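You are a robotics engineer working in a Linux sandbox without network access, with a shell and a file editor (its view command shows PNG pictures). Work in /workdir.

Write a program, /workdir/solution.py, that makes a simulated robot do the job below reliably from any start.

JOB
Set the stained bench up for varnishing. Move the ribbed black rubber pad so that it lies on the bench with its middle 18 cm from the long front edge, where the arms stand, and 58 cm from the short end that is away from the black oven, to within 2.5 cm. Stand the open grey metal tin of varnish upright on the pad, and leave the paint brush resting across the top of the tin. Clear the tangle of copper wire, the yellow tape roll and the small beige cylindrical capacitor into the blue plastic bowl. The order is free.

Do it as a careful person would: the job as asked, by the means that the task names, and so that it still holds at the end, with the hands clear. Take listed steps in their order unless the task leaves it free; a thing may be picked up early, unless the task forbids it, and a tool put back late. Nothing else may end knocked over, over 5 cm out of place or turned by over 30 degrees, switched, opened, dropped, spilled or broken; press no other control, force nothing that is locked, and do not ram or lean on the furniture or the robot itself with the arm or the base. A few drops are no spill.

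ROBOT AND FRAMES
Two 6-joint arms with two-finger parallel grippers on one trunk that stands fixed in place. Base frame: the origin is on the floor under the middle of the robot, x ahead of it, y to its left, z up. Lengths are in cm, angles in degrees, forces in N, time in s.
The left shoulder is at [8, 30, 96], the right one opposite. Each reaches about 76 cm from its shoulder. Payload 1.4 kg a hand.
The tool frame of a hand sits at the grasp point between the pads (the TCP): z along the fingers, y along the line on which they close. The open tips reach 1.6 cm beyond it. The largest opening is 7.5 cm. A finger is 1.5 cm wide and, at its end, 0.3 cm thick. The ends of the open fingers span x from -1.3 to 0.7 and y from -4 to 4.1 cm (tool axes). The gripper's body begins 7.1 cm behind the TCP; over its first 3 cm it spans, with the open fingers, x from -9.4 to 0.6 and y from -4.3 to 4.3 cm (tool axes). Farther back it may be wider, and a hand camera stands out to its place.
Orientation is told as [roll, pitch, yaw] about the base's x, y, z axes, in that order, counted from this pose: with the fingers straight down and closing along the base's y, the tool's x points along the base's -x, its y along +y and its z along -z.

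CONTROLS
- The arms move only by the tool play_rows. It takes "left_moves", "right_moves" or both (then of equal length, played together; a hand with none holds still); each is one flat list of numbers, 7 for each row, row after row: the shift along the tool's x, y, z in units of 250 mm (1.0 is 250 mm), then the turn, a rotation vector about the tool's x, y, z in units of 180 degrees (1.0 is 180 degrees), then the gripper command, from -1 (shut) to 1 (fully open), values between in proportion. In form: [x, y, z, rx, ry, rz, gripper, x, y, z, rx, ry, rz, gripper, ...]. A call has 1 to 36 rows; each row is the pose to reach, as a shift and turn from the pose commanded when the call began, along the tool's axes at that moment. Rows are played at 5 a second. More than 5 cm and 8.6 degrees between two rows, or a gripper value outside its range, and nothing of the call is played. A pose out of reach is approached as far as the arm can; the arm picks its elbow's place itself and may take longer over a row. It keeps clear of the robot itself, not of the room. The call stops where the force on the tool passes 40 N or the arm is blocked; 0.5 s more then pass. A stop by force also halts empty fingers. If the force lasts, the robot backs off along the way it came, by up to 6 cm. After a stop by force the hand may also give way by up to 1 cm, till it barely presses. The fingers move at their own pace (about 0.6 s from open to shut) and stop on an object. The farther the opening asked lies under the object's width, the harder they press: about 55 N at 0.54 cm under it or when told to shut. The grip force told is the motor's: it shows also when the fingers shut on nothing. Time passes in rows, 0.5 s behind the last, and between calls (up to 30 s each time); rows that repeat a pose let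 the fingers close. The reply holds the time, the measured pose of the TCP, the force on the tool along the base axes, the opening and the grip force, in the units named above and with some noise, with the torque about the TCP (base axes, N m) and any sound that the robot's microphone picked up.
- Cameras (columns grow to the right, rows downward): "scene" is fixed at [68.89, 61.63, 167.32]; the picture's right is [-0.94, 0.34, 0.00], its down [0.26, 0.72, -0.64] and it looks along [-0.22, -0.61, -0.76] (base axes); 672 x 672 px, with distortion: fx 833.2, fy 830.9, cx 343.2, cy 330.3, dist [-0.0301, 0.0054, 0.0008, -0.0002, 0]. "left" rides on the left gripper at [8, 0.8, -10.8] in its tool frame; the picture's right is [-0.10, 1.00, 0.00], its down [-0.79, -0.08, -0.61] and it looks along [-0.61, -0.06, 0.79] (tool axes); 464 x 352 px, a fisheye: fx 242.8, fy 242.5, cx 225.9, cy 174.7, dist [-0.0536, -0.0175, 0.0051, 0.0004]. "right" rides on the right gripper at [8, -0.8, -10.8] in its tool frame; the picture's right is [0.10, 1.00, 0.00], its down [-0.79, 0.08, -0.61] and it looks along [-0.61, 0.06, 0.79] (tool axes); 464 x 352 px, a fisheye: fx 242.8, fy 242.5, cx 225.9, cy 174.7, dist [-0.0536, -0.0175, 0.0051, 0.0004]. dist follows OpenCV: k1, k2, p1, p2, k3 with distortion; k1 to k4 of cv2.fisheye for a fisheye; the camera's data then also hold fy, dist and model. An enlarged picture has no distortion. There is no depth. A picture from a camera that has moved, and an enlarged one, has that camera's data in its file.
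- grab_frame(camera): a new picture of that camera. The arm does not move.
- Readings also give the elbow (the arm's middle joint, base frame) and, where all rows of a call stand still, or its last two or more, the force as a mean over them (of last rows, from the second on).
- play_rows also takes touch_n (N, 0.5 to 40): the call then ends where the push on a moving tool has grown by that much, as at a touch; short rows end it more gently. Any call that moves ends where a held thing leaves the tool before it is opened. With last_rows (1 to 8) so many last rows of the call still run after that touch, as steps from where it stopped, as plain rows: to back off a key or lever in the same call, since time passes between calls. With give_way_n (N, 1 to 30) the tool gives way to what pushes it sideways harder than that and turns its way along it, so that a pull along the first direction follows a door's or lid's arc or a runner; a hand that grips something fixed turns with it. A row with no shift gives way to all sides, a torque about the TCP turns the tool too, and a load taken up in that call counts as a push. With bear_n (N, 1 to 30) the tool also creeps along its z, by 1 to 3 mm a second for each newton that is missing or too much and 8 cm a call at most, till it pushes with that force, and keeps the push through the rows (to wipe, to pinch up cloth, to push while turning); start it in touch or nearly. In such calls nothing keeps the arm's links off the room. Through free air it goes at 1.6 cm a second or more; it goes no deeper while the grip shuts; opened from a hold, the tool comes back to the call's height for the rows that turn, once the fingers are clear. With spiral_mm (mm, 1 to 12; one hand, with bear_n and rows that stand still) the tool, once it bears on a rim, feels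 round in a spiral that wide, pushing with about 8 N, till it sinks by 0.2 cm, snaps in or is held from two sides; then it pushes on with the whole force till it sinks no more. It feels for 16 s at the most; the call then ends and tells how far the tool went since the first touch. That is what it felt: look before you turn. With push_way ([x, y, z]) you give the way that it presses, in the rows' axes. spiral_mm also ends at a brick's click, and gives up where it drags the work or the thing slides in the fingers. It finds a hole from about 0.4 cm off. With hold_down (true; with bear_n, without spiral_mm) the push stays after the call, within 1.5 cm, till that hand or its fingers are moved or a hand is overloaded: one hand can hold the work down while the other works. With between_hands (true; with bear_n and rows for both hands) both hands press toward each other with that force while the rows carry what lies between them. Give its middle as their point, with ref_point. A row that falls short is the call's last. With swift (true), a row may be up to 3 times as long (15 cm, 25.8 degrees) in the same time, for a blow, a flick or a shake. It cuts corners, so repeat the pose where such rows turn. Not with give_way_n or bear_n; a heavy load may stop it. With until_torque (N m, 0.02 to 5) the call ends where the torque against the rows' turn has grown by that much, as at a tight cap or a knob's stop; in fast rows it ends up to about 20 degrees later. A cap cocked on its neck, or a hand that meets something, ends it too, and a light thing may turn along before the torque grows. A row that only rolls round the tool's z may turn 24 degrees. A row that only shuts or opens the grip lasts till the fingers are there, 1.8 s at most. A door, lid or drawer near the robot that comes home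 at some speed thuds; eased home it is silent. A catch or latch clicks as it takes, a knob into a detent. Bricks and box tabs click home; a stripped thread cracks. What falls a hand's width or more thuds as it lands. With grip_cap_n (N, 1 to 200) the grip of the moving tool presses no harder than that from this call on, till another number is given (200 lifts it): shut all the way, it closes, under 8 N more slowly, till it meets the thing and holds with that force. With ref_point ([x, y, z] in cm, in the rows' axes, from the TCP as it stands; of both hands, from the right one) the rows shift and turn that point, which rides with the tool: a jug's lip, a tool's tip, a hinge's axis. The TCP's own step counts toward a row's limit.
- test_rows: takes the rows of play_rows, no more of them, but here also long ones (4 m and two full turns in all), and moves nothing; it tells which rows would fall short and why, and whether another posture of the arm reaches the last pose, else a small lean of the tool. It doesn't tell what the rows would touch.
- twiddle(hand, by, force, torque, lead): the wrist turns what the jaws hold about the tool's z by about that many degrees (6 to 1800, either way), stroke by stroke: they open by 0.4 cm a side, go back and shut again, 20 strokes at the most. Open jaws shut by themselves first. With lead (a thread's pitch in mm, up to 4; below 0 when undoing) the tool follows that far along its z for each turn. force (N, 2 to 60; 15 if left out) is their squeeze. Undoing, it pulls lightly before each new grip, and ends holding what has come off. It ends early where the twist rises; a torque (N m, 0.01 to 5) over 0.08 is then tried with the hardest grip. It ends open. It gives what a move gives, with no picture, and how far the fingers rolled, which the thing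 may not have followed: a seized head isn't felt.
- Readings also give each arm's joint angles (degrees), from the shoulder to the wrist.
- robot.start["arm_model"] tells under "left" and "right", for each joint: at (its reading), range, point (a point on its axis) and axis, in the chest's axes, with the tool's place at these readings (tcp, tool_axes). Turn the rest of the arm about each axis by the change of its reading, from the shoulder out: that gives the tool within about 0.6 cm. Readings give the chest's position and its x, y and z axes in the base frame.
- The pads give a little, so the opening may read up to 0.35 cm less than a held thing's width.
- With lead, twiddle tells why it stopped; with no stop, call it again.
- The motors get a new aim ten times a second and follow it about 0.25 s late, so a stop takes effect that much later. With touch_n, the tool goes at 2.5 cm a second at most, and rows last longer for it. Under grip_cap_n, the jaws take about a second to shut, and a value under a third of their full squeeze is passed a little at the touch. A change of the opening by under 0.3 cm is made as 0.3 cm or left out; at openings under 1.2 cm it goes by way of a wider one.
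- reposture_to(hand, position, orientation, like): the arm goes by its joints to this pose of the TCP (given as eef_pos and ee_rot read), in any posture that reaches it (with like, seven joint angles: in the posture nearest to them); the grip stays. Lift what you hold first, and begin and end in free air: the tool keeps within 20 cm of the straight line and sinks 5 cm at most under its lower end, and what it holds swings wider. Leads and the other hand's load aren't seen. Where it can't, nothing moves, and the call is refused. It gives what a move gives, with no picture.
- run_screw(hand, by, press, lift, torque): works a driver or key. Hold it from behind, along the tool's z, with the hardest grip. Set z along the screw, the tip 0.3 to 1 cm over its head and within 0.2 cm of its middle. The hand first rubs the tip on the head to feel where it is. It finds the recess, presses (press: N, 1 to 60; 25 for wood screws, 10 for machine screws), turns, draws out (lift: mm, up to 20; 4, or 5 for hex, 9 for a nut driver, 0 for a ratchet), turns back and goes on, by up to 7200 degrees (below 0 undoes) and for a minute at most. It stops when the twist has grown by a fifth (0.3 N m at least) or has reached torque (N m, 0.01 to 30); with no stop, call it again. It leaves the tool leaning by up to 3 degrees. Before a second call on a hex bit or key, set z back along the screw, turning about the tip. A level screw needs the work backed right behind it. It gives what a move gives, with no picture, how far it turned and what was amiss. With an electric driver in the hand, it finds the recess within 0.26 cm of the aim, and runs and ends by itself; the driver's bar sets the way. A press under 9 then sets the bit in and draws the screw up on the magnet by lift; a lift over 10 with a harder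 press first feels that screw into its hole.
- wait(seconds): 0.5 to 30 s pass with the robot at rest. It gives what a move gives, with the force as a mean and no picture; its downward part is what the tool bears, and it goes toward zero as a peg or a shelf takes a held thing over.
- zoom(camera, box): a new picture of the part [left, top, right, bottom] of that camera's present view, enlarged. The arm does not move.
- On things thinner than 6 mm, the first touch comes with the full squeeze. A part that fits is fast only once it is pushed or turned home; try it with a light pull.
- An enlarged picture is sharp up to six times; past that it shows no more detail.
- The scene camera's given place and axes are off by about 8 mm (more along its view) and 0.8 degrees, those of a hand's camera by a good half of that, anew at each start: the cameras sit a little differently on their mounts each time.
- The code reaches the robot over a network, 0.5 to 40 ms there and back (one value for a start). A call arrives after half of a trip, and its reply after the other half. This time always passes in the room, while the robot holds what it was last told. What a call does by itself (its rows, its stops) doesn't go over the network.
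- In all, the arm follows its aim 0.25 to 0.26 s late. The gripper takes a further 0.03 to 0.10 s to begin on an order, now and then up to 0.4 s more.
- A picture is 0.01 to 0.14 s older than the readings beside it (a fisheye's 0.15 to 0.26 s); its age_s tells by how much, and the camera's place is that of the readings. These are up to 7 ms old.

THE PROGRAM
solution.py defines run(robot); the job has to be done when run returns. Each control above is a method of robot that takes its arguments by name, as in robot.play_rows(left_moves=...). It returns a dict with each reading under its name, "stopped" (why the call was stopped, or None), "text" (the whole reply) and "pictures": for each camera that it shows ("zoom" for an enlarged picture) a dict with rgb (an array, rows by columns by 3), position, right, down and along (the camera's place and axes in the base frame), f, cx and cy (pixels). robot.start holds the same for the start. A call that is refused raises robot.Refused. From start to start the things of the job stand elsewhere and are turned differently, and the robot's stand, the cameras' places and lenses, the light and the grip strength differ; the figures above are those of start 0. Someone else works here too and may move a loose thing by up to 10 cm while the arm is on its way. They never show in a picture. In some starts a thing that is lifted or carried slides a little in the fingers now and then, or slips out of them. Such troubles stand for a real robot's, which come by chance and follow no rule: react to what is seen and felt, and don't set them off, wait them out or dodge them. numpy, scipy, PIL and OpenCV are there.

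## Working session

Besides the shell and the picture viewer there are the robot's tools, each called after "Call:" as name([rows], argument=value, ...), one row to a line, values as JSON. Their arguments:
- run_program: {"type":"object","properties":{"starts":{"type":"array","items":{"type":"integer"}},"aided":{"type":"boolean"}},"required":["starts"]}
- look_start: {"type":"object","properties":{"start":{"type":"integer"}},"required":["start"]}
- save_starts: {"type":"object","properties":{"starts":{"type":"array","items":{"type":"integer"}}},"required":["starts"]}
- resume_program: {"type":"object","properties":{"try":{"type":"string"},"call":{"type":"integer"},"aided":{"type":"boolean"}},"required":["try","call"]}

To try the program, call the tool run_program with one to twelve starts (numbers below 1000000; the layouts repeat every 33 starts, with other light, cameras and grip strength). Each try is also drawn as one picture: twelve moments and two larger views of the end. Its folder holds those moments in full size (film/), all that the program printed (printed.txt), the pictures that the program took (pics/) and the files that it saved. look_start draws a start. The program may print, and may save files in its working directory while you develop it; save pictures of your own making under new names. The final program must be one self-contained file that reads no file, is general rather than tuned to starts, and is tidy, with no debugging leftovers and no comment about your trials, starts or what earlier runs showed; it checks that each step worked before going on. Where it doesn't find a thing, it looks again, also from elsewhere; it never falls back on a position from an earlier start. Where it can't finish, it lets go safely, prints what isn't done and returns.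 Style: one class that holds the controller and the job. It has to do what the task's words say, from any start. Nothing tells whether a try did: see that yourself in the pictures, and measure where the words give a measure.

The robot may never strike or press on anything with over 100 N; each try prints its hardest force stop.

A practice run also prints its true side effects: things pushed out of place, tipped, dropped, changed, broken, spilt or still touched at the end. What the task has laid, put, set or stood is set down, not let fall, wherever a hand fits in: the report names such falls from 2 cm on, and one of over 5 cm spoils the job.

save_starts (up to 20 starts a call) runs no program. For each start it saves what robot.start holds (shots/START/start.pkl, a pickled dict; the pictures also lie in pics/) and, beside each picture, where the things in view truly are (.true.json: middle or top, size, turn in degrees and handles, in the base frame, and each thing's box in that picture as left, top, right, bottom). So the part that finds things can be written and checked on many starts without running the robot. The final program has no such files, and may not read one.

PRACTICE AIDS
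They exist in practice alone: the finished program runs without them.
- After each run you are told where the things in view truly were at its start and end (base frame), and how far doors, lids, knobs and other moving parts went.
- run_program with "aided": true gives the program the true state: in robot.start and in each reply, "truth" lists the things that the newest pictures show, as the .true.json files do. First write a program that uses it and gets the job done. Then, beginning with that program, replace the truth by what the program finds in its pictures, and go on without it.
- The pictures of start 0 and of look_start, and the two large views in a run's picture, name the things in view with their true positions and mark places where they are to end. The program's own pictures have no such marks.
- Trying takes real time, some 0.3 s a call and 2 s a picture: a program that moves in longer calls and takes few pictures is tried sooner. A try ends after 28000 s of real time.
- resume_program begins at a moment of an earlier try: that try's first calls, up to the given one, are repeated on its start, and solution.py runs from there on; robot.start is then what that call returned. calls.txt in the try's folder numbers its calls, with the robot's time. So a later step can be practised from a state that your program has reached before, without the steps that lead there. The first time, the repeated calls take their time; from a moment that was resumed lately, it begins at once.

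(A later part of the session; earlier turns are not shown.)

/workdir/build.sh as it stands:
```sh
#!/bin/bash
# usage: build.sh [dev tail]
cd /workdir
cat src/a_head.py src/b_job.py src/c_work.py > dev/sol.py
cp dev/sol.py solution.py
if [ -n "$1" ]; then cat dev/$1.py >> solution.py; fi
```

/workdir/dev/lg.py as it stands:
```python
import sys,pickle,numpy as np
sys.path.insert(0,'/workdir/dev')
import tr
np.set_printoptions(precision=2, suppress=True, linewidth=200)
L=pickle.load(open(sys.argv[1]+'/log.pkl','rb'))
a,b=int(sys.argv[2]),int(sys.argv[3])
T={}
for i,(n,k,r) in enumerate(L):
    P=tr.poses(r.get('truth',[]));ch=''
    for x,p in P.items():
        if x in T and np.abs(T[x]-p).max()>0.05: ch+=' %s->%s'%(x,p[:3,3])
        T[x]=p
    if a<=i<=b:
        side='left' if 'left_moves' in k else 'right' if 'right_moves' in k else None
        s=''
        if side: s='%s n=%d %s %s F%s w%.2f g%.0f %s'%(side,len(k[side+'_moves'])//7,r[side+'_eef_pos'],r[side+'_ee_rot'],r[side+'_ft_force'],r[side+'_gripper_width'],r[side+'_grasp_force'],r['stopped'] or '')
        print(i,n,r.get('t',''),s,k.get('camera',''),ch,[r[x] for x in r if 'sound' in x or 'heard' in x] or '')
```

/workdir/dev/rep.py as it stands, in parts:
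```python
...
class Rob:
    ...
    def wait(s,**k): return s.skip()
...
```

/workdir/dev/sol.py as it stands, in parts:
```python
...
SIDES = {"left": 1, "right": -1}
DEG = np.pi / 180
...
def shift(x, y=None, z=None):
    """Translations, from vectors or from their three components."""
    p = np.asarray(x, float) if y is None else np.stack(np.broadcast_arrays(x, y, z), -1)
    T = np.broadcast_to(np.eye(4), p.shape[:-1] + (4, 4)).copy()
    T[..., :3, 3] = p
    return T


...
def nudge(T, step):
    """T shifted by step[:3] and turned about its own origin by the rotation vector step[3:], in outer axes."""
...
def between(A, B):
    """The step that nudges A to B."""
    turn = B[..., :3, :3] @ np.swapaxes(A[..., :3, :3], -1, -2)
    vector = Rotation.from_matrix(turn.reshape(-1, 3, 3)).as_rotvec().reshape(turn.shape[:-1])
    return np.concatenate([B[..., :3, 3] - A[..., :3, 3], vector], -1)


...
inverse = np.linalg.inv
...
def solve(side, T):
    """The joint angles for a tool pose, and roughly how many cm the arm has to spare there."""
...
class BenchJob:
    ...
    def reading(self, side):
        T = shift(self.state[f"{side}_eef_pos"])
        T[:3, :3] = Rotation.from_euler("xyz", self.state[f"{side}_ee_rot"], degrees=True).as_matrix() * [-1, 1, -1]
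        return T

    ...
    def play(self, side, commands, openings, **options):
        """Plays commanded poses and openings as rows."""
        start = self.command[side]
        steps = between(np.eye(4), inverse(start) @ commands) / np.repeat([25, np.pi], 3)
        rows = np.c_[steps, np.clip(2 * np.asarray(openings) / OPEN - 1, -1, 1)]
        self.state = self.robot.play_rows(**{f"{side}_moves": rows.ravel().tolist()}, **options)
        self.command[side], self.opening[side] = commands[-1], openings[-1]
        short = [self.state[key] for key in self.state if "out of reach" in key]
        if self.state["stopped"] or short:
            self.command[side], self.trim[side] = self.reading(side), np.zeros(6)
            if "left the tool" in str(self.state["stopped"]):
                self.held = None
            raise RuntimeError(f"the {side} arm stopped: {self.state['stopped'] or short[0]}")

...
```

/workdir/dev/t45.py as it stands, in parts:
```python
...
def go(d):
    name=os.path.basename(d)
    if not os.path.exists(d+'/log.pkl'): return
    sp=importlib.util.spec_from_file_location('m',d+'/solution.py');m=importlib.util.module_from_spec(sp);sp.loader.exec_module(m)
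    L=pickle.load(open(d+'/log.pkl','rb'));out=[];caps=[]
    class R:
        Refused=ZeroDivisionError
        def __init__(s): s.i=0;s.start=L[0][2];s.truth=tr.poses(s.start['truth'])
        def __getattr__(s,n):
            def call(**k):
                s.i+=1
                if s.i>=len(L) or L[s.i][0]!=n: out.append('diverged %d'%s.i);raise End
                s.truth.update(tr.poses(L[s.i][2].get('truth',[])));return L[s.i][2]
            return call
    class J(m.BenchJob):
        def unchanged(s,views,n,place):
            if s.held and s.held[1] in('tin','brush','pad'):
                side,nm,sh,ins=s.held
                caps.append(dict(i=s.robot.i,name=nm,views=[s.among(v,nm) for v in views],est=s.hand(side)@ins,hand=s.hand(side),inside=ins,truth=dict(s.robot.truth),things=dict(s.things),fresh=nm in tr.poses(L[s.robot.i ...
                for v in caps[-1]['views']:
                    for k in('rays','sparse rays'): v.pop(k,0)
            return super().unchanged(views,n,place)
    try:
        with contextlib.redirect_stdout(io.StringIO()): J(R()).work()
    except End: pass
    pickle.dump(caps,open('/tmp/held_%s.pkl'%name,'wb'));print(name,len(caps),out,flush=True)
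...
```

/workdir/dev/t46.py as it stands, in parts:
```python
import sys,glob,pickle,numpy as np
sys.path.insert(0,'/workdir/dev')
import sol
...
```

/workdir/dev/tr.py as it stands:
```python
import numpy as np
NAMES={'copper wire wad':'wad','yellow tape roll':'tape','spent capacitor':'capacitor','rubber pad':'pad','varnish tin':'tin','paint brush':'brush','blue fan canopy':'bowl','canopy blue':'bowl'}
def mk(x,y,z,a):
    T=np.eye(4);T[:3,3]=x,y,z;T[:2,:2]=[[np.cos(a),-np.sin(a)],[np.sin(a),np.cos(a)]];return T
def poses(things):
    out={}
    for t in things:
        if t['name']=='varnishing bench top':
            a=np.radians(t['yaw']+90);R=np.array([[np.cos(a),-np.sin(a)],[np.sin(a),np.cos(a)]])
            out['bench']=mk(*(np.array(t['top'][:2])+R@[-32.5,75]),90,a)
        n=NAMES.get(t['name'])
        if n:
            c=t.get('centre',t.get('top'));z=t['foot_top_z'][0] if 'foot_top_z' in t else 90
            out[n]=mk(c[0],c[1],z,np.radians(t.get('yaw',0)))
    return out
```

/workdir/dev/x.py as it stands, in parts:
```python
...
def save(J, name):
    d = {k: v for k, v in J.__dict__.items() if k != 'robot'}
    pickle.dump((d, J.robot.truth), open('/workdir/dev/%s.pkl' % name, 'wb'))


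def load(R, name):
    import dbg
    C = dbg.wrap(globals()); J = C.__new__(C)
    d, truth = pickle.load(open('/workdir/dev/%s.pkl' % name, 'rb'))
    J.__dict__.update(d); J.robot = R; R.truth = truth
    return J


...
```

Call:
run_program(starts=[225,229,216,203,221,209,210,228], aided=true)

```text
start 225: the program ran to its end; ended at 584 s after 379 calls; force stops 0; side effects: none; picture: runs/032_start225/film.png
truly, at the start (base frame, cm): copper wire wad middle [52.7, -19.5, 90.5], turned 103.0 degrees; canopy blue top [67.6, -28.3, 90.4], turned -130.0 degrees; yellow tape roll middle [42.0, -10.6, 90.9], turned -100.0 degrees; spent capacitor middle [42.7, 12.0, 92.7], turned -156.0 degrees; rubber pad middle [60.8, -7.1, 90.7], turned 180.0 degrees; varnishing bench top top [62.3, -20.0, 90.0], turned -90.0 degrees; varnish tin middle [62.2, 4.8, 93.7], turned 46.0 degrees; paint brush middle [59.5, 19.4, 90.8], turned -1.0 degrees; cotton rag middle [46.7, 40.2, 90.1], its own corners [[58.0, 31.3, 90.1], [55.8, 50.9, 90.1], [36.1, 48.8, 90.1], [38.3, 29.2, 90.1]], 100% lying open; drying oven door middle [48.8, -62.1, 114.4], turned to -0.0 degrees (shut 0.0, open 88.0); left varnishing bench drawer middle [49.6, 12.9, 77.8], slid to 0.0 (shut 0.0, open 41.5); right varnishing bench drawer middle [49.6, -52.9, 77.8], slid to 0.0 (shut 0.0, open 41.5)
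truly, at the end (base frame, cm): canopy blue top [67.6, -28.4, 90.4], turned -130.0 degrees; yellow tape roll middle [70.0, -27.6, 92.1], turned -111.0 degrees; spent capacitor middle [68.4, -30.8, 93.1], turned -178.0 degrees; rubber pad middle [47.7, -2.4, 90.7], turned -178.0 degrees; varnishing bench top top [62.3, -20.0, 90.0], turned -90.0 degrees; varnish tin middle [48.3, -3.1, 95.1], turned 41.0 degrees; paint brush middle [46.8, -2.0, 99.6], turned -33.0 degrees; cotton rag middle [46.7, 40.2, 90.1], its own corners [[58.0, 31.3, 90.1], [55.8, 50.9, 90.1], [36.1, 48.8, 90.1], [38.3, 29.2, 90.1]], 100% lying open
truly, parts that move: drying oven door turns from 0 (shut) to 88 (open) degrees: -0 at the start, -0 to -0 on the way, -0 at the end; left varnishing bench drawer slides from 0 (shut) to 415 (open) mm: 0 at the start, 0 to 0 on the way, 0 at the end; right varnishing bench drawer slides from 0 (shut) to 415 (open) mm: 0 at the start, 0 to 0 on the way, 0 at the end
#246 Setback: no room to set the brush down
#299 Setback: no room to set the brush down
The bench is set up for varnishing.
cpu 148 calls 380

start 229: the program ran to its end; ended at 470 s after 282 calls; force stops 0; side effects: none; picture: runs/032_start229/film.png
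truly, at the start (base frame, cm): copper wire wad middle [39.6, 2.9, 90.5], turned -162.0 degrees; canopy blue top [62.6, -11.3, 90.4], turned -101.0 degrees; yellow tape roll middle [55.1, 16.5, 90.9], turned -65.0 degrees; spent capacitor middle [39.5, 16.8, 92.7], turned -35.0 degrees; rubber pad middle [58.6, 9.3, 90.7], turned 180.0 degrees; varnishing bench top top [67.3, -5.0, 90.0], turned -90.0 degrees; varnish tin middle [66.1, 23.1, 93.7], turned 113.0 degrees; paint brush middle [42.4, 37.3, 90.8], turned -29.0 degrees; left varnishing bench drawer middle [54.6, 27.9, 77.8], slid to 0.0 (shut 0.0, open 41.5); right varnishing bench drawer middle [54.6, -37.9, 77.8], slid to 0.0 (shut 0.0, open 41.5); cotton rag middle [51.7, 55.2, 90.1], its own corners [[63.0, 46.3, 90.1], [60.8, 65.9, 90.1], [41.1, 63.8, 90.1], [43.3, 44.2, 90.1]], 100% lying open; blue fan canopy middle [62.6, -11.3, 94.0], turned -101.0 degrees; drying oven door middle [53.8, -47.1, 114.4], turned to -0.0 degrees (shut 0.0, open 88.0)
truly, at the end (base frame, cm): copper wire wad middle [64.8, -11.5, 90.9], turned -134.0 degrees; canopy blue top [61.2, -11.7, 90.4], turned -97.0 degrees; yellow tape roll middle [58.6, -10.5, 91.3], turned -43.0 degrees; spent capacitor middle [61.3, -14.0, 91.8], turned -92.0 degrees; rubber pad middle [53.0, 12.1, 90.7], turned 180.0 degrees; varnishing bench top top [67.3, -5.0, 90.0], turned -90.0 degrees; varnish tin middle [53.2, 12.0, 95.1], turned 106.0 degrees; paint brush middle [51.7, 12.7, 99.6], turned -30.0 degrees
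truly, parts that move: left varnishing bench drawer slides from 0 (shut) to 415 (open) mm: 0 at the start, 0 to 0 on the way, 0 at the end; right varnishing bench drawer slides from 0 (shut) to 415 (open) mm: 0 at the start, 0 to 0 on the way, 0 at the end; drying oven door turns from 0 (shut) to 88 (open) degrees: -0 at the start, -0 to -0 on the way, -0 at the end; drying oven timer dial turns from 0 (shut) to 270 (open) degrees: 0 at the start, 0 to 0 on the way, 0 at the end
The bench is set up for varnishing.
cpu 130 calls 283

start 216: the program ran to its end; ended at 445 s after 276 calls; force stops 0; side effects: none; picture: runs/032_start216/film.png
truly, at the start (base frame, cm): copper wire wad middle [39.4, -51.8, 90.5], turned -110.0 degrees; canopy blue top [53.4, -50.2, 90.4], turned -107.0 degrees; yellow tape roll middle [47.5, -35.9, 90.9], turned 141.0 degrees; spent capacitor middle [51.0, -24.5, 92.7], turned 108.0 degrees; rubber pad middle [73.3, -40.4, 90.7], turned 180.0 degrees; varnishing bench top top [62.3, -50.0, 90.0], turned -90.0 degrees; varnish tin middle [67.5, -24.1, 93.7], turned 103.0 degrees; paint brush middle [59.1, -3.7, 90.8], turned 9.0 degrees; cotton rag middle [46.7, 10.2, 90.1], its own corners [[58.0, 1.3, 90.1], [55.8, 20.9, 90.1], [36.1, 18.8, 90.1], [38.3, -0.8, 90.1]], 100% lying open; blue fan canopy middle [53.4, -50.2, 94.0], turned -107.0 degrees
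truly, at the end (base frame, cm): copper wire wad middle [55.4, -51.2, 90.9], turned 9.0 degrees; canopy blue top [53.5, -50.2, 90.4], turned -106.0 degrees; yellow tape roll middle [54.5, -51.0, 92.0], turned 140.0 degrees; spent capacitor middle [51.5, -52.6, 93.4], turned 101.0 degrees; rubber pad middle [48.5, -32.5, 90.7], turned -178.0 degrees; varnishing bench top top [62.3, -50.0, 90.0], turned -90.0 degrees; varnish tin middle [48.8, -32.5, 95.1], turned 103.0 degrees; paint brush middle [47.3, -33.1, 99.6], turned 9.0 degrees
truly, parts that move: left varnishing bench drawer slides from 0 (shut) to 415 (open) mm: 0 at the start, 0 to 0 on the way, 0 at the end; drying oven door turns from 0 (shut) to 88 (open) degrees: -0 at the start, -0 to -0 on the way, -0 at the end
The bench is set up for varnishing.
cpu 88 calls 277

start 203: the program ran to its end; ended at 434 s after 260 calls; force stops 0; side effects: none; picture: runs/032_start203/film.png
truly, at the start (base frame, cm): copper wire wad middle [42.2, 1.3, 90.5], turned -133.0 degrees; yellow tape roll middle [37.2, 10.0, 90.9], turned 4.0 degrees; spent capacitor middle [31.7, 22.8, 92.7], turned -49.0 degrees; rubber pad middle [54.6, 13.2, 90.7], turned 180.0 degrees; varnishing bench top top [62.3, 0.0, 90.0], turned -90.0 degrees; varnish tin middle [70.0, 25.2, 93.7], turned 22.0 degrees; paint brush middle [53.9, 45.4, 90.9], turned -40.0 degrees; drying oven door middle [48.8, -42.1, 114.4], turned to -0.0 degrees (shut 0.0, open 88.0); left varnishing bench drawer middle [49.6, 32.9, 77.8], slid to 0.0 (shut 0.0, open 41.5); drying oven timer dial middle [47.3, -69.1, 106.6], turned to 0.0 degrees (shut 0.0, open 270.0); cotton rag middle [46.7, 60.2, 90.1], its own corners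 [[58.0, 51.3, 90.1], [55.8, 70.9, 90.1], [36.1, 68.8, 90.1], [38.3, 49.2, 90.1]], 100% lying open; right varnishing bench drawer middle [49.6, -32.9, 77.8], slid to 0.0 (shut 0.0, open 41.5)
truly, at the end (base frame, cm): yellow tape roll middle [62.8, -1.8, 92.0], turned 7.0 degrees; spent capacitor middle [58.5, -0.5, 93.1], turned -58.0 degrees; rubber pad middle [48.2, 16.4, 90.7], turned 179.0 degrees; varnishing bench top top [62.3, 0.0, 90.0], turned -90.0 degrees; varnish tin middle [48.7, 16.5, 95.1], turned 24.0 degrees; paint brush middle [47.1, 17.7, 99.6], turned -40.0 degrees; drying oven door middle [48.8, -42.1, 114.4], turned to -0.0 degrees (shut 0.0, open 88.0)
truly, parts that move: drying oven door turns from 0 (shut) to 88 (open) degrees: -0 at the start, -0 to -0 on the way, -0 at the end; left varnishing bench drawer slides from 0 (shut) to 415 (open) mm: 0 at the start, 0 to 0 on the way, 0 at the end; drying oven timer dial turns from 0 (shut) to 270 (open) degrees: 0 at the start, 0 to 0 on the way, 0 at the end; right varnishing bench drawer slides from 0 (shut) to 415 (open) mm: 0 at the start, 0 to 0 on the way, 0 at the end; drying oven temperature dial turns from 0 (shut) to 270 (open) degrees: -0 at the start, -0 to -0 on the way, -0 at the end
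The bench is set up for varnishing.
cpu 103 calls 261

start 221: the program ran to its end; ended at 393 s after 248 calls; force stops 0; side effects: none; picture: runs/032_start221/film.png
truly, at the start (base frame, cm): copper wire wad middle [55.5, 21.4, 90.5], turned 64.0 degrees; canopy blue top [76.2, 32.7, 90.4], turned -97.0 degrees; yellow tape roll middle [52.7, 35.6, 90.9], turned 102.0 degrees; spent capacitor middle [34.7, 32.0, 92.7], turned -59.0 degrees; rubber pad middle [60.8, 56.7, 90.7], turned -135.0 degrees; varnishing bench top top [72.3, 37.0, 90.0], turned -45.0 degrees; varnish tin middle [51.2, 65.2, 93.7], turned -48.0 degrees; paint brush middle [24.2, 57.0, 90.8], turned -22.0 degrees; cotton rag middle [18.8, 68.5, 90.1], its own corners [[33.0, 70.2, 90.1], [17.6, 82.5, 90.1], [5.2, 67.1, 90.1], [20.6, 54.8, 90.1]], 100% lying open; left varnishing bench drawer middle [40.1, 51.3, 77.8], slid to 0.0 (shut 0.0, open 41.5)
truly, at the end (base frame, cm): copper wire wad middle [73.7, 35.1, 91.5], turned -39.0 degrees; canopy blue top [74.3, 32.3, 90.4], turned -99.0 degrees; yellow tape roll middle [77.2, 33.0, 91.3], turned 91.0 degrees; spent capacitor middle [72.2, 31.8, 91.8], turned -105.0 degrees; rubber pad middle [50.2, 39.0, 90.7], turned -138.0 degrees; varnishing bench top top [72.3, 37.0, 90.0], turned -45.0 degrees; varnish tin middle [50.6, 39.2, 95.1], turned -42.0 degrees; paint brush middle [49.0, 39.3, 99.6], turned -7.0 degrees; cotton rag middle [18.8, 68.5, 90.1], its own corners [[33.0, 70.2, 90.1], [17.6, 82.5, 90.1], [5.2, 67.1, 90.1], [20.6, 54.8, 90.1]], 100% lying open
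truly, parts that move: left varnishing bench drawer slides from 0 (shut) to 415 (open) mm: 0 at the start, 0 to 0 on the way, 0 at the end; right varnishing bench drawer slides from 0 (shut) to 415 (open) mm: 0 at the start, 0 to 0 on the way, 0 at the end; drying oven door turns from 0 (shut) to 88 (open) degrees: -0 at the start, -0 to -0 on the way, -0 at the end
The bench is set up for varnishing.
cpu 84 calls 249

start 209: the program ran to its end; ended at 642 s after 367 calls; force stops 0; side effects: none; picture: runs/032_start209/film.png
truly, at the start (base frame, cm): copper wire wad middle [38.4, 0.2, 90.5], turned 97.0 degrees; canopy blue top [62.5, -4.9, 90.4], turned 71.0 degrees; yellow tape roll middle [53.4, 11.8, 90.9], turned 56.0 degrees; spent capacitor middle [42.8, 15.2, 92.7], turned 83.0 degrees; rubber pad middle [80.4, 8.1, 90.7], turned 180.0 degrees; varnishing bench top top [67.3, -5.0, 90.0], turned -90.0 degrees; varnish tin middle [64.7, 22.1, 93.7], turned -109.0 degrees; paint brush middle [53.6, 41.2, 90.8], turned 168.0 degrees; left varnishing bench drawer middle [54.6, 27.9, 77.8], slid to 0.0 (shut 0.0, open 41.5); right varnishing bench drawer middle [54.6, -37.9, 77.8], slid to 0.0 (shut 0.0, open 41.5); cotton rag middle [51.7, 55.2, 90.1], its own corners [[63.0, 46.3, 90.1], [60.8, 65.9, 90.1], [41.1, 63.8, 90.1], [43.3, 44.2, 90.1]], 100% lying open; drying oven door middle [53.8, -47.1, 114.4], turned to -0.0 degrees (shut 0.0, open 88.0); blue fan canopy middle [62.5, -4.9, 94.0], turned 71.0 degrees
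truly, at the end (base frame, cm): copper wire wad middle [65.4, -5.9, 90.9], turned 17.0 degrees; canopy blue top [62.4, -4.8, 90.4], turned 71.0 degrees; yellow tape roll middle [65.5, -3.9, 92.0], turned 50.0 degrees; spent capacitor middle [61.9, -5.2, 91.8], turned -9.0 degrees; rubber pad middle [52.8, 12.6, 90.7], turned -178.0 degrees; varnishing bench top top [67.3, -5.0, 90.0], turned -90.0 degrees; varnish tin middle [54.2, 12.4, 95.1], turned -104.0 degrees; paint brush middle [55.8, 11.9, 99.6], turned 167.0 degrees
truly, parts that move: left varnishing bench drawer slides from 0 (shut) to 415 (open) mm: 0 at the start, 0 to 0 on the way, 0 at the end; right varnishing bench drawer slides from 0 (shut) to 415 (open) mm: 0 at the start, 0 to 0 on the way, 0 at the end; drying oven door turns from 0 (shut) to 88 (open) degrees: -0 at the start, -0 to -0 on the way, -0 at the end; drying oven timer dial turns from 0 (shut) to 270 (open) degrees: 0 at the start, 0 to 0 on the way, 0 at the end
#66 Setback: the right arm stopped: row 7 (row 7: the arm is stretched; short by 0.6 cm and 0.0 degrees)
The bench is set up for varnishing.
cpu 190 calls 368

start 210: the program ran to its end; ended at 637 s after 413 calls; force stops 0; side effects: none; picture: runs/032_start210/film.png
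truly, at the start (base frame, cm): copper wire wad middle [46.1, -0.8, 90.5], turned 84.0 degrees; canopy blue top [74.3, -19.4, 90.4], turned -95.0 degrees; yellow tape roll middle [54.2, 5.5, 90.9], turned 101.0 degrees; spent capacitor middle [43.9, 4.0, 92.7], turned -5.0 degrees; rubber pad middle [79.8, 14.0, 90.7], turned 180.0 degrees; varnishing bench top top [72.3, -10.0, 90.0], turned -90.0 degrees; varnish tin middle [60.2, 23.5, 93.7], turned 17.0 degrees; paint brush middle [67.1, 35.6, 90.8], turned 10.0 degrees; left varnishing bench drawer middle [59.6, 22.9, 77.8], slid to 0.0 (shut 0.0, open 41.5); cotton rag middle [56.7, 50.2, 90.1], its own corners [[68.0, 41.3, 90.1], [65.8, 60.9, 90.1], [46.1, 58.8, 90.1], [48.3, 39.2, 90.1]], 100% lying open; right varnishing bench drawer middle [59.6, -42.9, 77.8], slid to 0.0 (shut 0.0, open 41.5); drying oven door middle [58.8, -52.1, 114.4], turned to -0.0 degrees (shut 0.0, open 88.0)
truly, at the end (base frame, cm): yellow tape roll middle [71.3, -22.5, 92.5], turned 32.0 degrees; spent capacitor middle [73.7, -20.5, 91.8], turned -85.0 degrees; rubber pad middle [57.5, 6.8, 90.7], turned 177.0 degrees; varnishing bench top top [72.3, -10.0, 90.0], turned -90.0 degrees; varnish tin middle [57.8, 6.7, 95.1], turned 17.0 degrees; paint brush middle [56.3, 6.3, 99.6], turned 7.0 degrees
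truly, parts that move: left varnishing bench drawer slides from 0 (shut) to 415 (open) mm: 0 at the start, 0 to 0 on the way, 0 at the end; right varnishing bench drawer slides from 0 (shut) to 415 (open) mm: 0 at the start, 0 to 0 on the way, 0 at the end; drying oven door turns from 0 (shut) to 88 (open) degrees: -0 at the start, -0 to -0 on the way, -0 at the end
#87 Setback: the right arm stopped: row 6 (row 6: the arm is stretched; short by 0.7 cm and 0.0 degrees)
The bench is set up for varnishing.
cpu 123 calls 414

start 228: the program ran to its end; ended at 397 s after 210 calls; force stops 0; side effects: none; picture: runs/032_start228/film.png
truly, at the start (base frame, cm): copper wire wad middle [51.8, 4.7, 90.5], turned 110.0 degrees; canopy blue top [62.1, -11.2, 90.4], turned -171.0 degrees; yellow tape roll middle [37.8, 10.1, 90.9], turned 38.0 degrees; spent capacitor middle [38.0, 16.4, 92.7], turned 16.0 degrees; rubber pad middle [81.1, 10.3, 90.7], turned 180.0 degrees; varnishing bench top top [67.3, -5.0, 90.0], turned -90.0 degrees; varnish tin middle [57.3, 22.0, 93.7], turned -71.0 degrees; paint brush middle [57.1, 44.5, 90.9], turned -125.0 degrees; left varnishing bench drawer middle [54.6, 27.9, 77.8], slid to 0.0 (shut 0.0, open 41.5); right varnishing bench drawer middle [54.6, -37.9, 77.8], slid to 0.0 (shut 0.0, open 41.5); cotton rag middle [51.7, 55.2, 90.1], its own corners [[63.0, 46.3, 90.1], [60.8, 65.9, 90.1], [41.1, 63.8, 90.1], [43.3, 44.2, 90.1]], 100% lying open; blue fan canopy middle [62.1, -11.2, 94.0], turned -171.0 degrees; drying oven door middle [53.8, -47.1, 114.4], turned to -0.0 degrees (shut 0.0, open 88.0)
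truly, at the end (base frame, cm): copper wire wad middle [65.5, -10.1, 90.9], turned 124.0 degrees; canopy blue top [61.9, -11.2, 90.4], turned -172.0 degrees; yellow tape roll middle [65.0, -12.0, 92.0], turned -19.0 degrees; spent capacitor middle [60.1, -11.3, 91.8], turned 55.0 degrees; rubber pad middle [81.1, 10.3, 90.7], turned 180.0 degrees; varnishing bench top top [67.3, -5.0, 90.0], turned -90.0 degrees; varnish tin middle [57.3, 22.0, 93.7], turned -71.0 degrees; paint brush middle [57.1, 44.5, 90.9], turned -125.0 degrees
truly, parts that move: left varnishing bench drawer slides from 0 (shut) to 415 (open) mm: 0 at the start, 0 to 0 on the way, 0 at the end; right varnishing bench drawer slides from 0 (shut) to 415 (open) mm: 0 at the start, 0 to 0 on the way, 0 at the end; drying oven door turns from 0 (shut) to 88 (open) degrees: -0 at the start, -0 to -0 on the way, -0 at the end; drying oven timer dial turns from 0 (shut) to 270 (open) degrees: 0 at the start, 0 to 0 on the way, 0 at the end
#142 Setback: the left arm stopped: stopped in row 21 (left hand): the arm was blocked; the commanded pose is #164 Setback: the left arm stopped: stopped in row 21 (left hand): the arm was blocked; the commanded pose is #180 Setback: the left arm stopped: stopped in row 21 (left hand): the arm was blocked; the commanded pose is #196 Setback: the left arm stopped: stopped in row 21 (left hand): the arm was blocked; the commanded pose is Not done: the pad is not in its place.
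Not done: the tin is not in its place.
Not done: the brush is not in its place.
cpu 90 calls 211
```

```bash
cd /workdir; awk '/PLAN pad/&&!n&&$1>"#120"{n=NR} {a[NR]=$0} END{for(i=n;i<=NR;i++) print a[i]}' runs/032_start228/out.txt | grep -v "^   [a-z]" | cut -c1-330 | tail -50; python3 dev/lg.py runs/032_start228 136 146 | cut -c1-260
```

```text
     settle [0.02 0.15 0.24] -> [0.02 0.15 0.24] 0.4 deg 0 trim [ 0.11 -0.08 -0.21] F [-4.9, -7.4, -3.6] w 2.69
#124 place 4.8 [ 62.51 -11.74  96.26] lean 47 tilt 12 low 93.3 room 1.6
#130 look right cam [ 43. -15. 111.] 39/41  err [ 0.09  0.24 -0.73] [-4.17  2.45  1.67]
#131 track bowl 0.42 0.16 terr [0.43 0.73 0.  ]
     settle [ 0.09 -0.25  0.78] -> [ 0.    0.03 -0.03] 0.2 deg 2 trim [ 0.11 -0.21  1.18] F [7.7, 5.2, 2.5] w 2.69
     settle [ 0.12  0.17 -1.75] -> [-0.03  0.09  0.05] 0.4 deg 1 trim [ 0.22 -0.06 -0.39] F [-2.4, -0.4, 0.2] w 2.69
     settle [ 0.08 -0.01 -0.27] -> [ 0.08 -0.01 -0.27] 0.7 deg 0 trim [ 0.22 -0.06 -0.39] F [0.1, 0.0, 1.4] w 2.69
#139 PLAN pad bench ()  0.0s
#139 PLAN pad bench ('tin',)  0.0s
#139 PLAN pad bench ()  0.0s
#139 PLAN pad bench ()  0.0s
#139 PLAN pad bench ()  0.0s
#139 STROKE ('pad',) 21.8 (array([-3.48, -0.39]), 'lean 70 spare 0.7')
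#142 Setback: the left arm stopped: stopped in row 21 (left hand): the arm was blocked; the commanded pose is now the measured one
#146 INSPECT
#160 look right cam [ 51.  -6. 123.] 119/121  err [ 0.77  0.47 -0.78] [-4.33  2.57  2.31]
#160 in bowl {'capacitor', 'wad', 'tape'}
goal err [0.15 0.42 0.  ] length 94.5
#160 PLAN pad bench ()  0.0s
#160 PLAN pad bench ('tin',)  0.0s
#160 PLAN pad bench ()  0.0s
#160 PLAN pad bench ()  0.0s
#160 PLAN pad bench ()  0.0s
#160 STROKE ('pad',) 20.6 (array([-4.35,  0.73]), 'lean 67 spare 0.9')
#164 Setback: the left arm stopped: stopped in row 21 (left hand): the arm was blocked; the commanded pose is now the measured one
#168 INSPECT
goal err [0.15 0.42 0.  ] length 94.5
#178 PLAN pad bench ()  0.0s
#178 PLAN pad bench ('tin',)  0.0s
#178 PLAN pad bench ()  0.0s
#178 PLAN pad bench ()  0.0s
#178 PLAN pad bench ()  0.0s
#178 STROKE ('pad',) 20.9 (array([-4.35,  0.77]), 'lean 67 spare 0.9')
#180 Setback: the left arm stopped: stopped in row 21 (left hand): the arm was blocked; the commanded pose is now the measured one
#184 INSPECT
#194 search bowl 0.16 bowl [ 62.36 -10.47  90.  ] 0.4s
goal err [0.15 0.42 0.  ] length 94.5
#194 PLAN pad bench ()  0.0s
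#194 PLAN pad bench ('tin',)  0.0s
#194 PLAN pad bench ()  0.0s
#194 PLAN pad bench ()  0.0s
#194 PLAN pad bench ()  0.0s
#194 STROKE ('pad',) 20.7 (array([-4.35,  0.75]), 'lean 67 spare 0.9')
#196 Setback: the left arm stopped: stopped in row 21 (left hand): the arm was blocked; the commanded pose is now the measured one
#200 INSPECT
goal err [0.15 0.42 0.  ] length 94.5
Not done: the pad is not in its place.
Not done: the tin is not in its place.
Not done: the brush is not in its place.
cpu 90 calls 211
136 play_rows 255.7 right n=2 [60.45, -12.36, 99.8] [-7.6, -49.6, 17.9] F[-2.4, -0.4, 0.2] w2.69 g23    capacitor->[ 61.  -12.7  94.8] 
137 play_rows 257.6 right n=7 [61.13, -12.18, 98.29] [-7.6, -49.9, 17.9] F[0.1, 0.0, 1.4] w2.69 g22    capacitor->[ 61.7 -12.5  93.3] 
138 play_rows 259.4 right n=4 [61.2, -12.17, 97.98] [-7.6, -49.6, 17.9] F[-6.0, -2.0, -1.7] w4.29 g0    wad->[ 65.5 -10.1  90.4] bowl->[ 61.9 -11.2  90. ] tape->[ 65.  -12.   90.3] capacitor->[ 60.1 -11.3  89.9] 
139 play_rows 262.7 right n=14 [57.2, -12.69, 106.61] [-7.9, -48.8, 18.7] F[0.5, -0.3, -0.9] w4.29 g0    
140 play_rows 270.5 right n=25 [5.98, -49.41, 108.22] [-0.1, -30.7, -89.7] F[1.3, -0.3, 1.8] w4.29 g0    
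141 play_rows 275.5 left n=22 [25.48, 39.05, 109.32] [25.6, -17.6, -49.3] F[-0.1, 1.7, 0.7] w7.50 g0    
142 play_rows 280.8 left n=21 [77.05, 12.02, 95.87] [62.1, -1.2, -113.8] F[8.9, -2.9, 1.5] w7.50 g0 stopped in row 21 (left hand): the arm was blocked; the commanded pose is now the measured one   
143 play_rows 283.5 left n=11 [72.87, 13.67, 100.45] [61.1, -1.4, -113.6] F[-4.6, 0.6, -2.5] w7.50 g0    
144 play_rows 284.4 left n=2 [72.98, 13.66, 100.82] [61.5, -1.3, -113.6] F[-1.8, 0.4, -3.2] w7.50 g0    
145 play_rows 289.2 left n=21 [23.96, 41.08, 108.15] [24.5, -20.1, -37.8] F[-1.2, 0.1, -2.8] w7.50 g0    
146 play_rows 293.9 left n=20 [6.05, 49.36, 107.2] [-0.8, -30.2, 90.0] F[-0.9, -0.6, -1.3] w7.50 g0    
```

View /workdir/runs/032_start228/film.png

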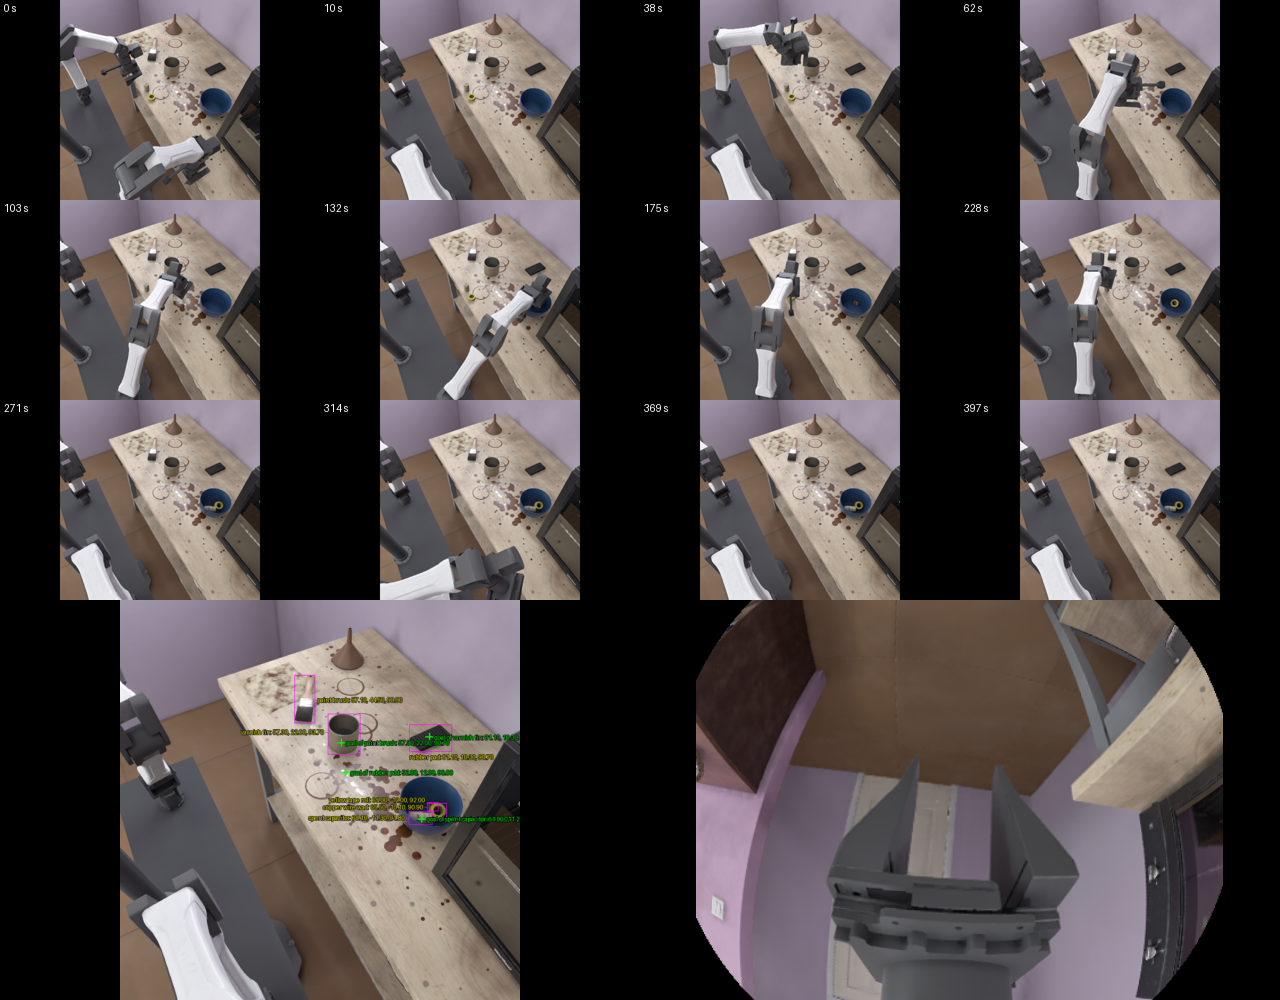

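```bash
cd /workdir/dev; cat > t47.py <<'EOF'
import sys,pickle,numpy as np
sys.path.insert(0,'/workdir/dev')
from sol import *
np.set_printoptions(precision=1,suppress=True,linewidth=200)
L=pickle.load(open('/workdir/runs/'+sys.argv[1]+'/log.pkl','rb'))
def rd(r,side):
    T=shift(r[side+'_eef_pos']);T[:3,:3]=Rotation.from_euler('xyz',r[side+'_ee_rot'],degrees=True).as_matrix()*[-1,1,-1];return T
cmd={s:rd(L[0][2],s) for s in SIDES};want=[int(x) for x in sys.argv[2:]]
for i,(n,k,r) in enumerate(L):
    for side in SIDES:
        if side+'_moves' in k:
            rows=np.reshape(k[side+'_moves'],(-1,7));P=cmd[side]@nudge(np.eye(4),rows[:,:6]*np.repeat([25,np.pi],3))
            if i in want:
                q,sp=solve(side,P)
                for j in range(max(0,len(P)-8),len(P)): print(j+1,P[j,:3,3],q[j]/DEG,'%.2f'%sp[j])
                print(r['text']);print('model q of reading',solve(side,rd(r,side))[0]/DEG,solve(side,rd(r,side))[1])
            cmd[side]=rd(r,side) if r['stopped'] or any('out of reach' in x for x in r) else P[-1]
EOF
python3 t47.py 032_start228 142 164 | cut -c1-400 | grep -v "^right_\|^chest\|truth"
```

```text
14 [ 61.3  16.5 109.6] [-15.9  26.1  64.5  40.1   7.8  92.8] 4.98
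15 [ 65.1  15.4 107.8] [-15.9  33.8  59.1  35.2   7.8  92.8] 3.99
16 [ 68.7  14.4 105.5] [-15.9  41.7  53.6  30.1   7.8  92.8] 3.09
17 [ 72.   13.5 102.7] [-15.9  49.8  47.9  24.9   7.8  92.8] 2.27
18 [74.9 12.7 99.5] [-15.9  58.3  41.9  19.4   7.8  92.8] 1.55
19 [76.1 12.3 97.8] [-15.9  62.4  39.3  16.3   7.8  92.8] 1.28
20 [77.  12.1 96.5] [-15.9  65.6  36.9  14.5   7.8  92.8] 1.05
21 [77.3 12.  95.9] [-15.9  67.2  35.5  13.9   7.8  92.8] 0.93
t: 280.8
left_eef_pos: [77.05, 12.02, 95.87]
left_ee_rot: [62.1, -1.2, -113.8]
left_ft_force: [8.9, -2.9, 1.5]
left_ft_torque: [0.0, 0.12, -0.02]
left_gripper_width: 7.5
left_grasp_force: 0.0
left_joint angles: [15.9, 67.5, 0.0, 33.6, 17.0, 82.5, -92.7]
left_elbow: [31.4, 22.8, 106.1]
left joints allow a turn about the tool's z of: [20.0, -10.0]
stops so far: 1
stopped in row 21 (left hand): the arm was blocked; the commanded pose is now the measured one
model q of reading [-15.9  67.5  33.8  16.9   7.5  92.6] 0.785059443939339
14 [ 59.9  17.5 109.7] [-15.1  23.8  66.2  42.9   8.3  93.6] 5.31
15 [ 63.9  16.5 107.9] [-15.1  31.6  60.7  38.1   8.3  93.6] 4.27
16 [ 67.6  15.5 105.6] [-15.1  39.6  55.   33.2   8.3  93.6] 3.31
17 [ 71.   14.6 102.8] [-15.1  47.8  49.2  28.2   8.3  93.6] 2.45
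18 [74.1 13.7 99.6] [-15.1  56.3  43.2  23.    8.3  93.6] 1.69
19 [75.4 13.4 97.8] [-15.1  60.5  40.5  20.1   8.3  93.6] 1.40
20 [76.2 13.1 96.5] [-15.1  63.7  38.1  18.3   8.3  93.6] 1.16
21 [76.6 13.  96. ] [-15.1  65.2  36.8  17.7   8.3  93.6] 1.04
t: 328.7
left_eef_pos: [76.62, 13.04, 96.41]
left_ee_rot: [60.8, -1.0, -113.8]
left_ft_force: [12.1, -3.8, 0.2]
left_ft_torque: [0.03, 0.02, 0.01]
left_gripper_width: 7.5
left_grasp_force: 0.0
left_joint angles: [15.1, 65.2, 0.0, 35.9, 18.4, 81.9, -93.5]
left_elbow: [31.11, 23.2, 107.11]
left joints allow a turn about the tool's z of: [20.0, -20.0]
stops so far: 2
stopped in row 21 (left hand): the arm was blocked; the commanded pose is now the measured one
model q of reading [-15.1  65.2  36.   18.4   8.1  93.4] 0.9672838100597829
```

```bash
cd /workdir/dev; cat > x_blk.py <<'EOF'


import pickle
from PIL import Image
np.set_printoptions(precision=1, suppress=True, linewidth=200)
def run(robot):
    L = pickle.load(open('/workdir/runs/032_start228/log.pkl', 'rb'))
    rows = np.reshape(L[142][1]['left_moves'], (-1, 7))
    P = nudge(np.eye(4), rows[:, :6] * np.repeat([25, np.pi], 3))
    cur = np.eye(4)
    def go(T):
        nonlocal cur
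        st = between(np.eye(4), inverse(cur) @ T) / np.repeat([25, np.pi], 3)
        r = robot.play_rows(left_moves=np.c_[st, np.ones(len(st))].ravel().tolist()); cur = T[-1]
        print(r['left_eef_pos'], r['left_ft_force'], r['left_joint angles'], r['stopped'])
        return r['stopped']
    go(P[:16])
    for j in range(16, 21):
        a = P[j - 1]; s = between(a, P[j])
        if go(nudge(a, np.linspace(0, 1, 5)[1:, None] * s)): break
    Image.fromarray(np.uint8(robot.zoom(camera='scene', box=[250, 120, 600, 470])['pictures']['zoom']['rgb'])).save('z.png')
EOF
cd ..; ./build.sh x_blk
```

```text
(no output)
```

Call:
resume_program(try="032_start228", call=141, aided=true)

```text
start 228: the program ran to its end; ended at 286 s after 7 calls; force stops 0; side effects: none; picture: runs/033_start228/film.png
truly, at the start (base frame, cm): copper wire wad middle [51.8, 4.7, 90.5], turned 110.0 degrees; canopy blue top [62.1, -11.2, 90.4], turned -171.0 degrees; yellow tape roll middle [37.8, 10.1, 90.9], turned 38.0 degrees; spent capacitor middle [38.0, 16.4, 92.7], turned 16.0 degrees; rubber pad middle [81.1, 10.3, 90.7], turned 180.0 degrees; varnishing bench top top [67.3, -5.0, 90.0], turned -90.0 degrees; varnish tin middle [57.3, 22.0, 93.7], turned -71.0 degrees; paint brush middle [57.1, 44.5, 90.9], turned -125.0 degrees; left varnishing bench drawer middle [54.6, 27.9, 77.8], slid to 0.0 (shut 0.0, open 41.5); right varnishing bench drawer middle [54.6, -37.9, 77.8], slid to 0.0 (shut 0.0, open 41.5); cotton rag middle [51.7, 55.2, 90.1], its own corners [[63.0, 46.3, 90.1], [60.8, 65.9, 90.1], [41.1, 63.8, 90.1], [43.3, 44.2, 90.1]], 100% lying open; blue fan canopy middle [62.1, -11.2, 94.0], turned -171.0 degrees; drying oven door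 middle [53.8, -47.1, 114.4], turned to -0.0 degrees (shut 0.0, open 88.0)
truly, at the end (base frame, cm): copper wire wad middle [65.5, -10.1, 90.9], turned 124.0 degrees; canopy blue top [61.9, -11.2, 90.4], turned -172.0 degrees; yellow tape roll middle [65.0, -12.0, 92.0], turned -19.0 degrees; spent capacitor middle [60.1, -11.3, 91.8], turned 55.0 degrees; rubber pad middle [81.1, 10.3, 90.7], turned 180.0 degrees; varnishing bench top top [67.3, -5.0, 90.0], turned -90.0 degrees; varnish tin middle [57.3, 22.0, 93.7], turned -71.0 degrees; paint brush middle [57.1, 44.5, 90.9], turned -125.0 degrees; blue fan canopy middle [61.9, -11.2, 94.0], turned -172.0 degrees; left varnishing bench drawer middle [54.6, 27.9, 77.8], slid to 0.0 (shut 0.0, open 41.5); drying oven cord middle [95.2, -13.8, 95.5]; drying oven plug middle [98.7, -11.0, 112.0], turned -90.0 degrees
truly, parts that move: left varnishing bench drawer slides from 0 (shut) to 415 (open) mm: 0 at the start, 0 to 0 on the way, 0 at the end; right varnishing bench drawer slides from 0 (shut) to 415 (open) mm: 0 at the start, 0 to 0 on the way, 0 at the end; drying oven door turns from 0 (shut) to 88 (open) degrees: -0 at the start, -0 to -0 on the way, -0 at the end
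[68.41, 14.66, 105.78] [0.4, -0.8, 1.5] [15.7, 40.9, 0.0, 53.8, 30.8, 82.5, -92.6] None
[71.72, 13.5, 103.35] [-4.2, 0.8, 0.5] [15.9, 49.1, 0.0, 47.6, 26.0, 82.2, -92.8] None
[74.62, 12.7, 100.16] [-4.0, 1.5, 0.3] [15.9, 57.6, 0.0, 41.6, 20.8, 82.4, -92.8] None
[76.04, 12.32, 98.52] [6.1, -1.6, 2.5] [15.9, 61.9, 0.0, 38.7, 17.3, 82.3, -92.8] None
[76.84, 12.01, 97.48] [-0.3, -0.8, 1.9] [15.9, 64.7, 0.0, 36.9, 15.0, 82.4, -92.7] None
[77.27, 11.94, 96.87] [7.4, -2.9, 0.2] [15.9, 66.3, 0.0, 35.6, 13.9, 82.5, -92.8] None
```

```bash
cd /workdir/dev; cat > x_blk.py <<'EOF'


import pickle
np.set_printoptions(precision=1, suppress=True, linewidth=200)
def run(robot):
    L = pickle.load(open('/workdir/runs/032_start228/log.pkl', 'rb'))
    def rd(r):
        T=shift(r['left_eef_pos']);T[:3,:3]=Rotation.from_euler('xyz',r['left_ee_rot'],degrees=True).as_matrix()*[-1,1,-1];return T
    cur = rd(L[0][2])
    for n,k,r in L[:142]:
        if 'left_moves' in k: cur = cur @ nudge(np.eye(4), np.reshape(k['left_moves'], (-1, 7))[-1, :6] * np.repeat([25, np.pi], 3))
    rows = np.reshape(L[142][1]['left_moves'], (-1, 7))
    home = cur
    P = home @ nudge(np.eye(4), rows[:, :6] * np.repeat([25, np.pi], 3))
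    def go(T, tag=None):
        nonlocal cur
        st = between(np.eye(4), inverse(cur) @ T) / np.repeat([25, np.pi], 3)
        r = robot.play_rows(left_moves=np.c_[st, np.ones(len(st))].ravel().tolist()); cur = rd(r) if r['stopped'] else T[-1]
        if tag or r['stopped']: print(tag, T[-1,:3,3], r['left_eef_pos'], r['left_ft_force'], r['t'], str(r['stopped'])[:55])
    def slow(T): return np.concatenate([nudge(a, np.array([[.5],[1]]) * between(a, b))[:] for a, b in zip(T[:-1], T[1:])])
    def back():
        go(nudge(cur, np.linspace(0,1,9)[1:,None]*between(cur,P[15])));go(np.concatenate([P[:15][::-1], home[None]]))
    up = shift(np.outer(np.linspace(0,1,21), [-1,0,5]))
    for tag, T in [('orig', P), ('raised', up @ P), ('still', np.concatenate([P, P[-1:], P[-1:]])), ('cut19', P[:19]), ('cut17', P[:17]),
                   ('slowend', np.concatenate([P[:16], slow(P[15:])])), ('slowend2', np.concatenate([P[:14], slow(P[13:])]))]:
        go(T, tag); back()
EOF
cd ..; ./build.sh x_blk
```

```text
(no output)
```

Call:
resume_program(try="032_start228", call=141)

```text
start 228: the program ran to its end; ended at 353 s after 21 calls; force stops 0; side effects: none; picture: runs/034_start228/film.png
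truly, at the start (base frame, cm): copper wire wad middle [51.8, 4.7, 90.5], turned 110.0 degrees; canopy blue top [62.1, -11.2, 90.4], turned -171.0 degrees; yellow tape roll middle [37.8, 10.1, 90.9], turned 38.0 degrees; spent capacitor middle [38.0, 16.4, 92.7], turned 16.0 degrees; rubber pad middle [81.1, 10.3, 90.7], turned 180.0 degrees; varnishing bench top top [67.3, -5.0, 90.0], turned -90.0 degrees; varnish tin middle [57.3, 22.0, 93.7], turned -71.0 degrees; paint brush middle [57.1, 44.5, 90.9], turned -125.0 degrees; left varnishing bench drawer middle [54.6, 27.9, 77.8], slid to 0.0 (shut 0.0, open 41.5); right varnishing bench drawer middle [54.6, -37.9, 77.8], slid to 0.0 (shut 0.0, open 41.5); cotton rag middle [51.7, 55.2, 90.1], its own corners [[63.0, 46.3, 90.1], [60.8, 65.9, 90.1], [41.1, 63.8, 90.1], [43.3, 44.2, 90.1]], 100% lying open; blue fan canopy middle [62.1, -11.2, 94.0], turned -171.0 degrees; drying oven door middle [53.8, -47.1, 114.4], turned to -0.0 degrees (shut 0.0, open 88.0)
truly, at the end (base frame, cm): copper wire wad middle [65.5, -10.1, 90.9], turned 124.0 degrees; canopy blue top [61.9, -11.2, 90.4], turned -172.0 degrees; yellow tape roll middle [65.0, -12.0, 92.0], turned -19.0 degrees; spent capacitor middle [60.1, -11.3, 91.8], turned 55.0 degrees; rubber pad middle [81.1, 10.3, 90.7], turned 180.0 degrees; varnishing bench top top [67.3, -5.0, 90.0], turned -90.0 degrees; varnish tin middle [57.3, 22.0, 93.7], turned -71.0 degrees; paint brush middle [57.1, 44.5, 90.9], turned -125.0 degrees; cotton rag middle [51.7, 55.2, 90.1], its own corners [[63.0, 46.3, 90.1], [60.8, 65.9, 90.1], [41.1, 63.8, 90.1], [43.3, 44.2, 90.1]], 100% lying open
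truly, parts that move: left varnishing bench drawer slides from 0 (shut) to 415 (open) mm: 0 at the start, 0 to 0 on the way, 0 at the end; right varnishing bench drawer slides from 0 (shut) to 415 (open) mm: 0 at the start, 0 to 0 on the way, 0 at the end; drying oven door turns from 0 (shut) to 88 (open) degrees: -0 at the start, -0 to -0 on the way, -0 at the end
orig [77.3 12.  95.9] [77.28, 12.01, 96.28] [12.1, -4.0, 1.5] 280.3 None
raised [ 76.3  12.  100.9] [76.08, 11.97, 97.66] [9.3, -2.2, 0.1] 291.4 stopped in row 21 (left hand): the arm was blocked; the
still [77.3 12.  95.9] [77.58, 11.74, 98.83] [11.5, -3.0, 1.0] 302.9 stopped in row 23 (left hand): the arm was blocked; the
cut19 [76.1 12.3 97.8] [75.65, 12.4, 97.68] [-9.1, 2.6, -0.5] 313.0 None
cut17 [ 72.   13.5 102.7] [71.4, 13.75, 102.52] [-10.1, 2.5, -3.0] 322.8 None
slowend [77.3 12.  95.9] [77.35, 11.99, 97.53] [9.5, -3.1, 2.8] 334.9 stopped in row 26 (left hand): the arm was blocked; the
slowend2 [77.3 12.  95.9] [77.35, 11.98, 97.63] [4.0, -1.2, 3.4] 346.9 None
```

```bash
cd /workdir/dev; python3 - <<'EOF'
s=open('x_blk.py').read()
i=s.index("    up = shift")
s=s[:i]+'''    up = shift(np.outer(np.linspace(0,1,21), [-1,0,5]))
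    def watch():
        for _ in range(4):
            r = robot.wait(seconds=0.5); print('   ', r['left_eef_pos'], r['left_joint angles'], r['left_ft_force'])
    for tag, T in [('raised', up @ P), ('raised20', (up @ P)[:20]), ('raised+2', np.concatenate([up @ P, (up @ P)[[-1, -1]]])), ('raised+6', np.concatenate([up @ P, (up @ P)[[-1]*6]])),
                   ('17+3', P[list(range(17))+[16]*3]), ('19+3', P[list(range(19))+[18]*3])]:
        print(solve('left', T[-1])[0]/DEG, solve('left', T[-1])[1]); go(T, tag); watch(); back()
'''
open('x_blk.py','w').write(s)
EOF
cd ..; ./build.sh x_blk
```

```text
(no output)
```

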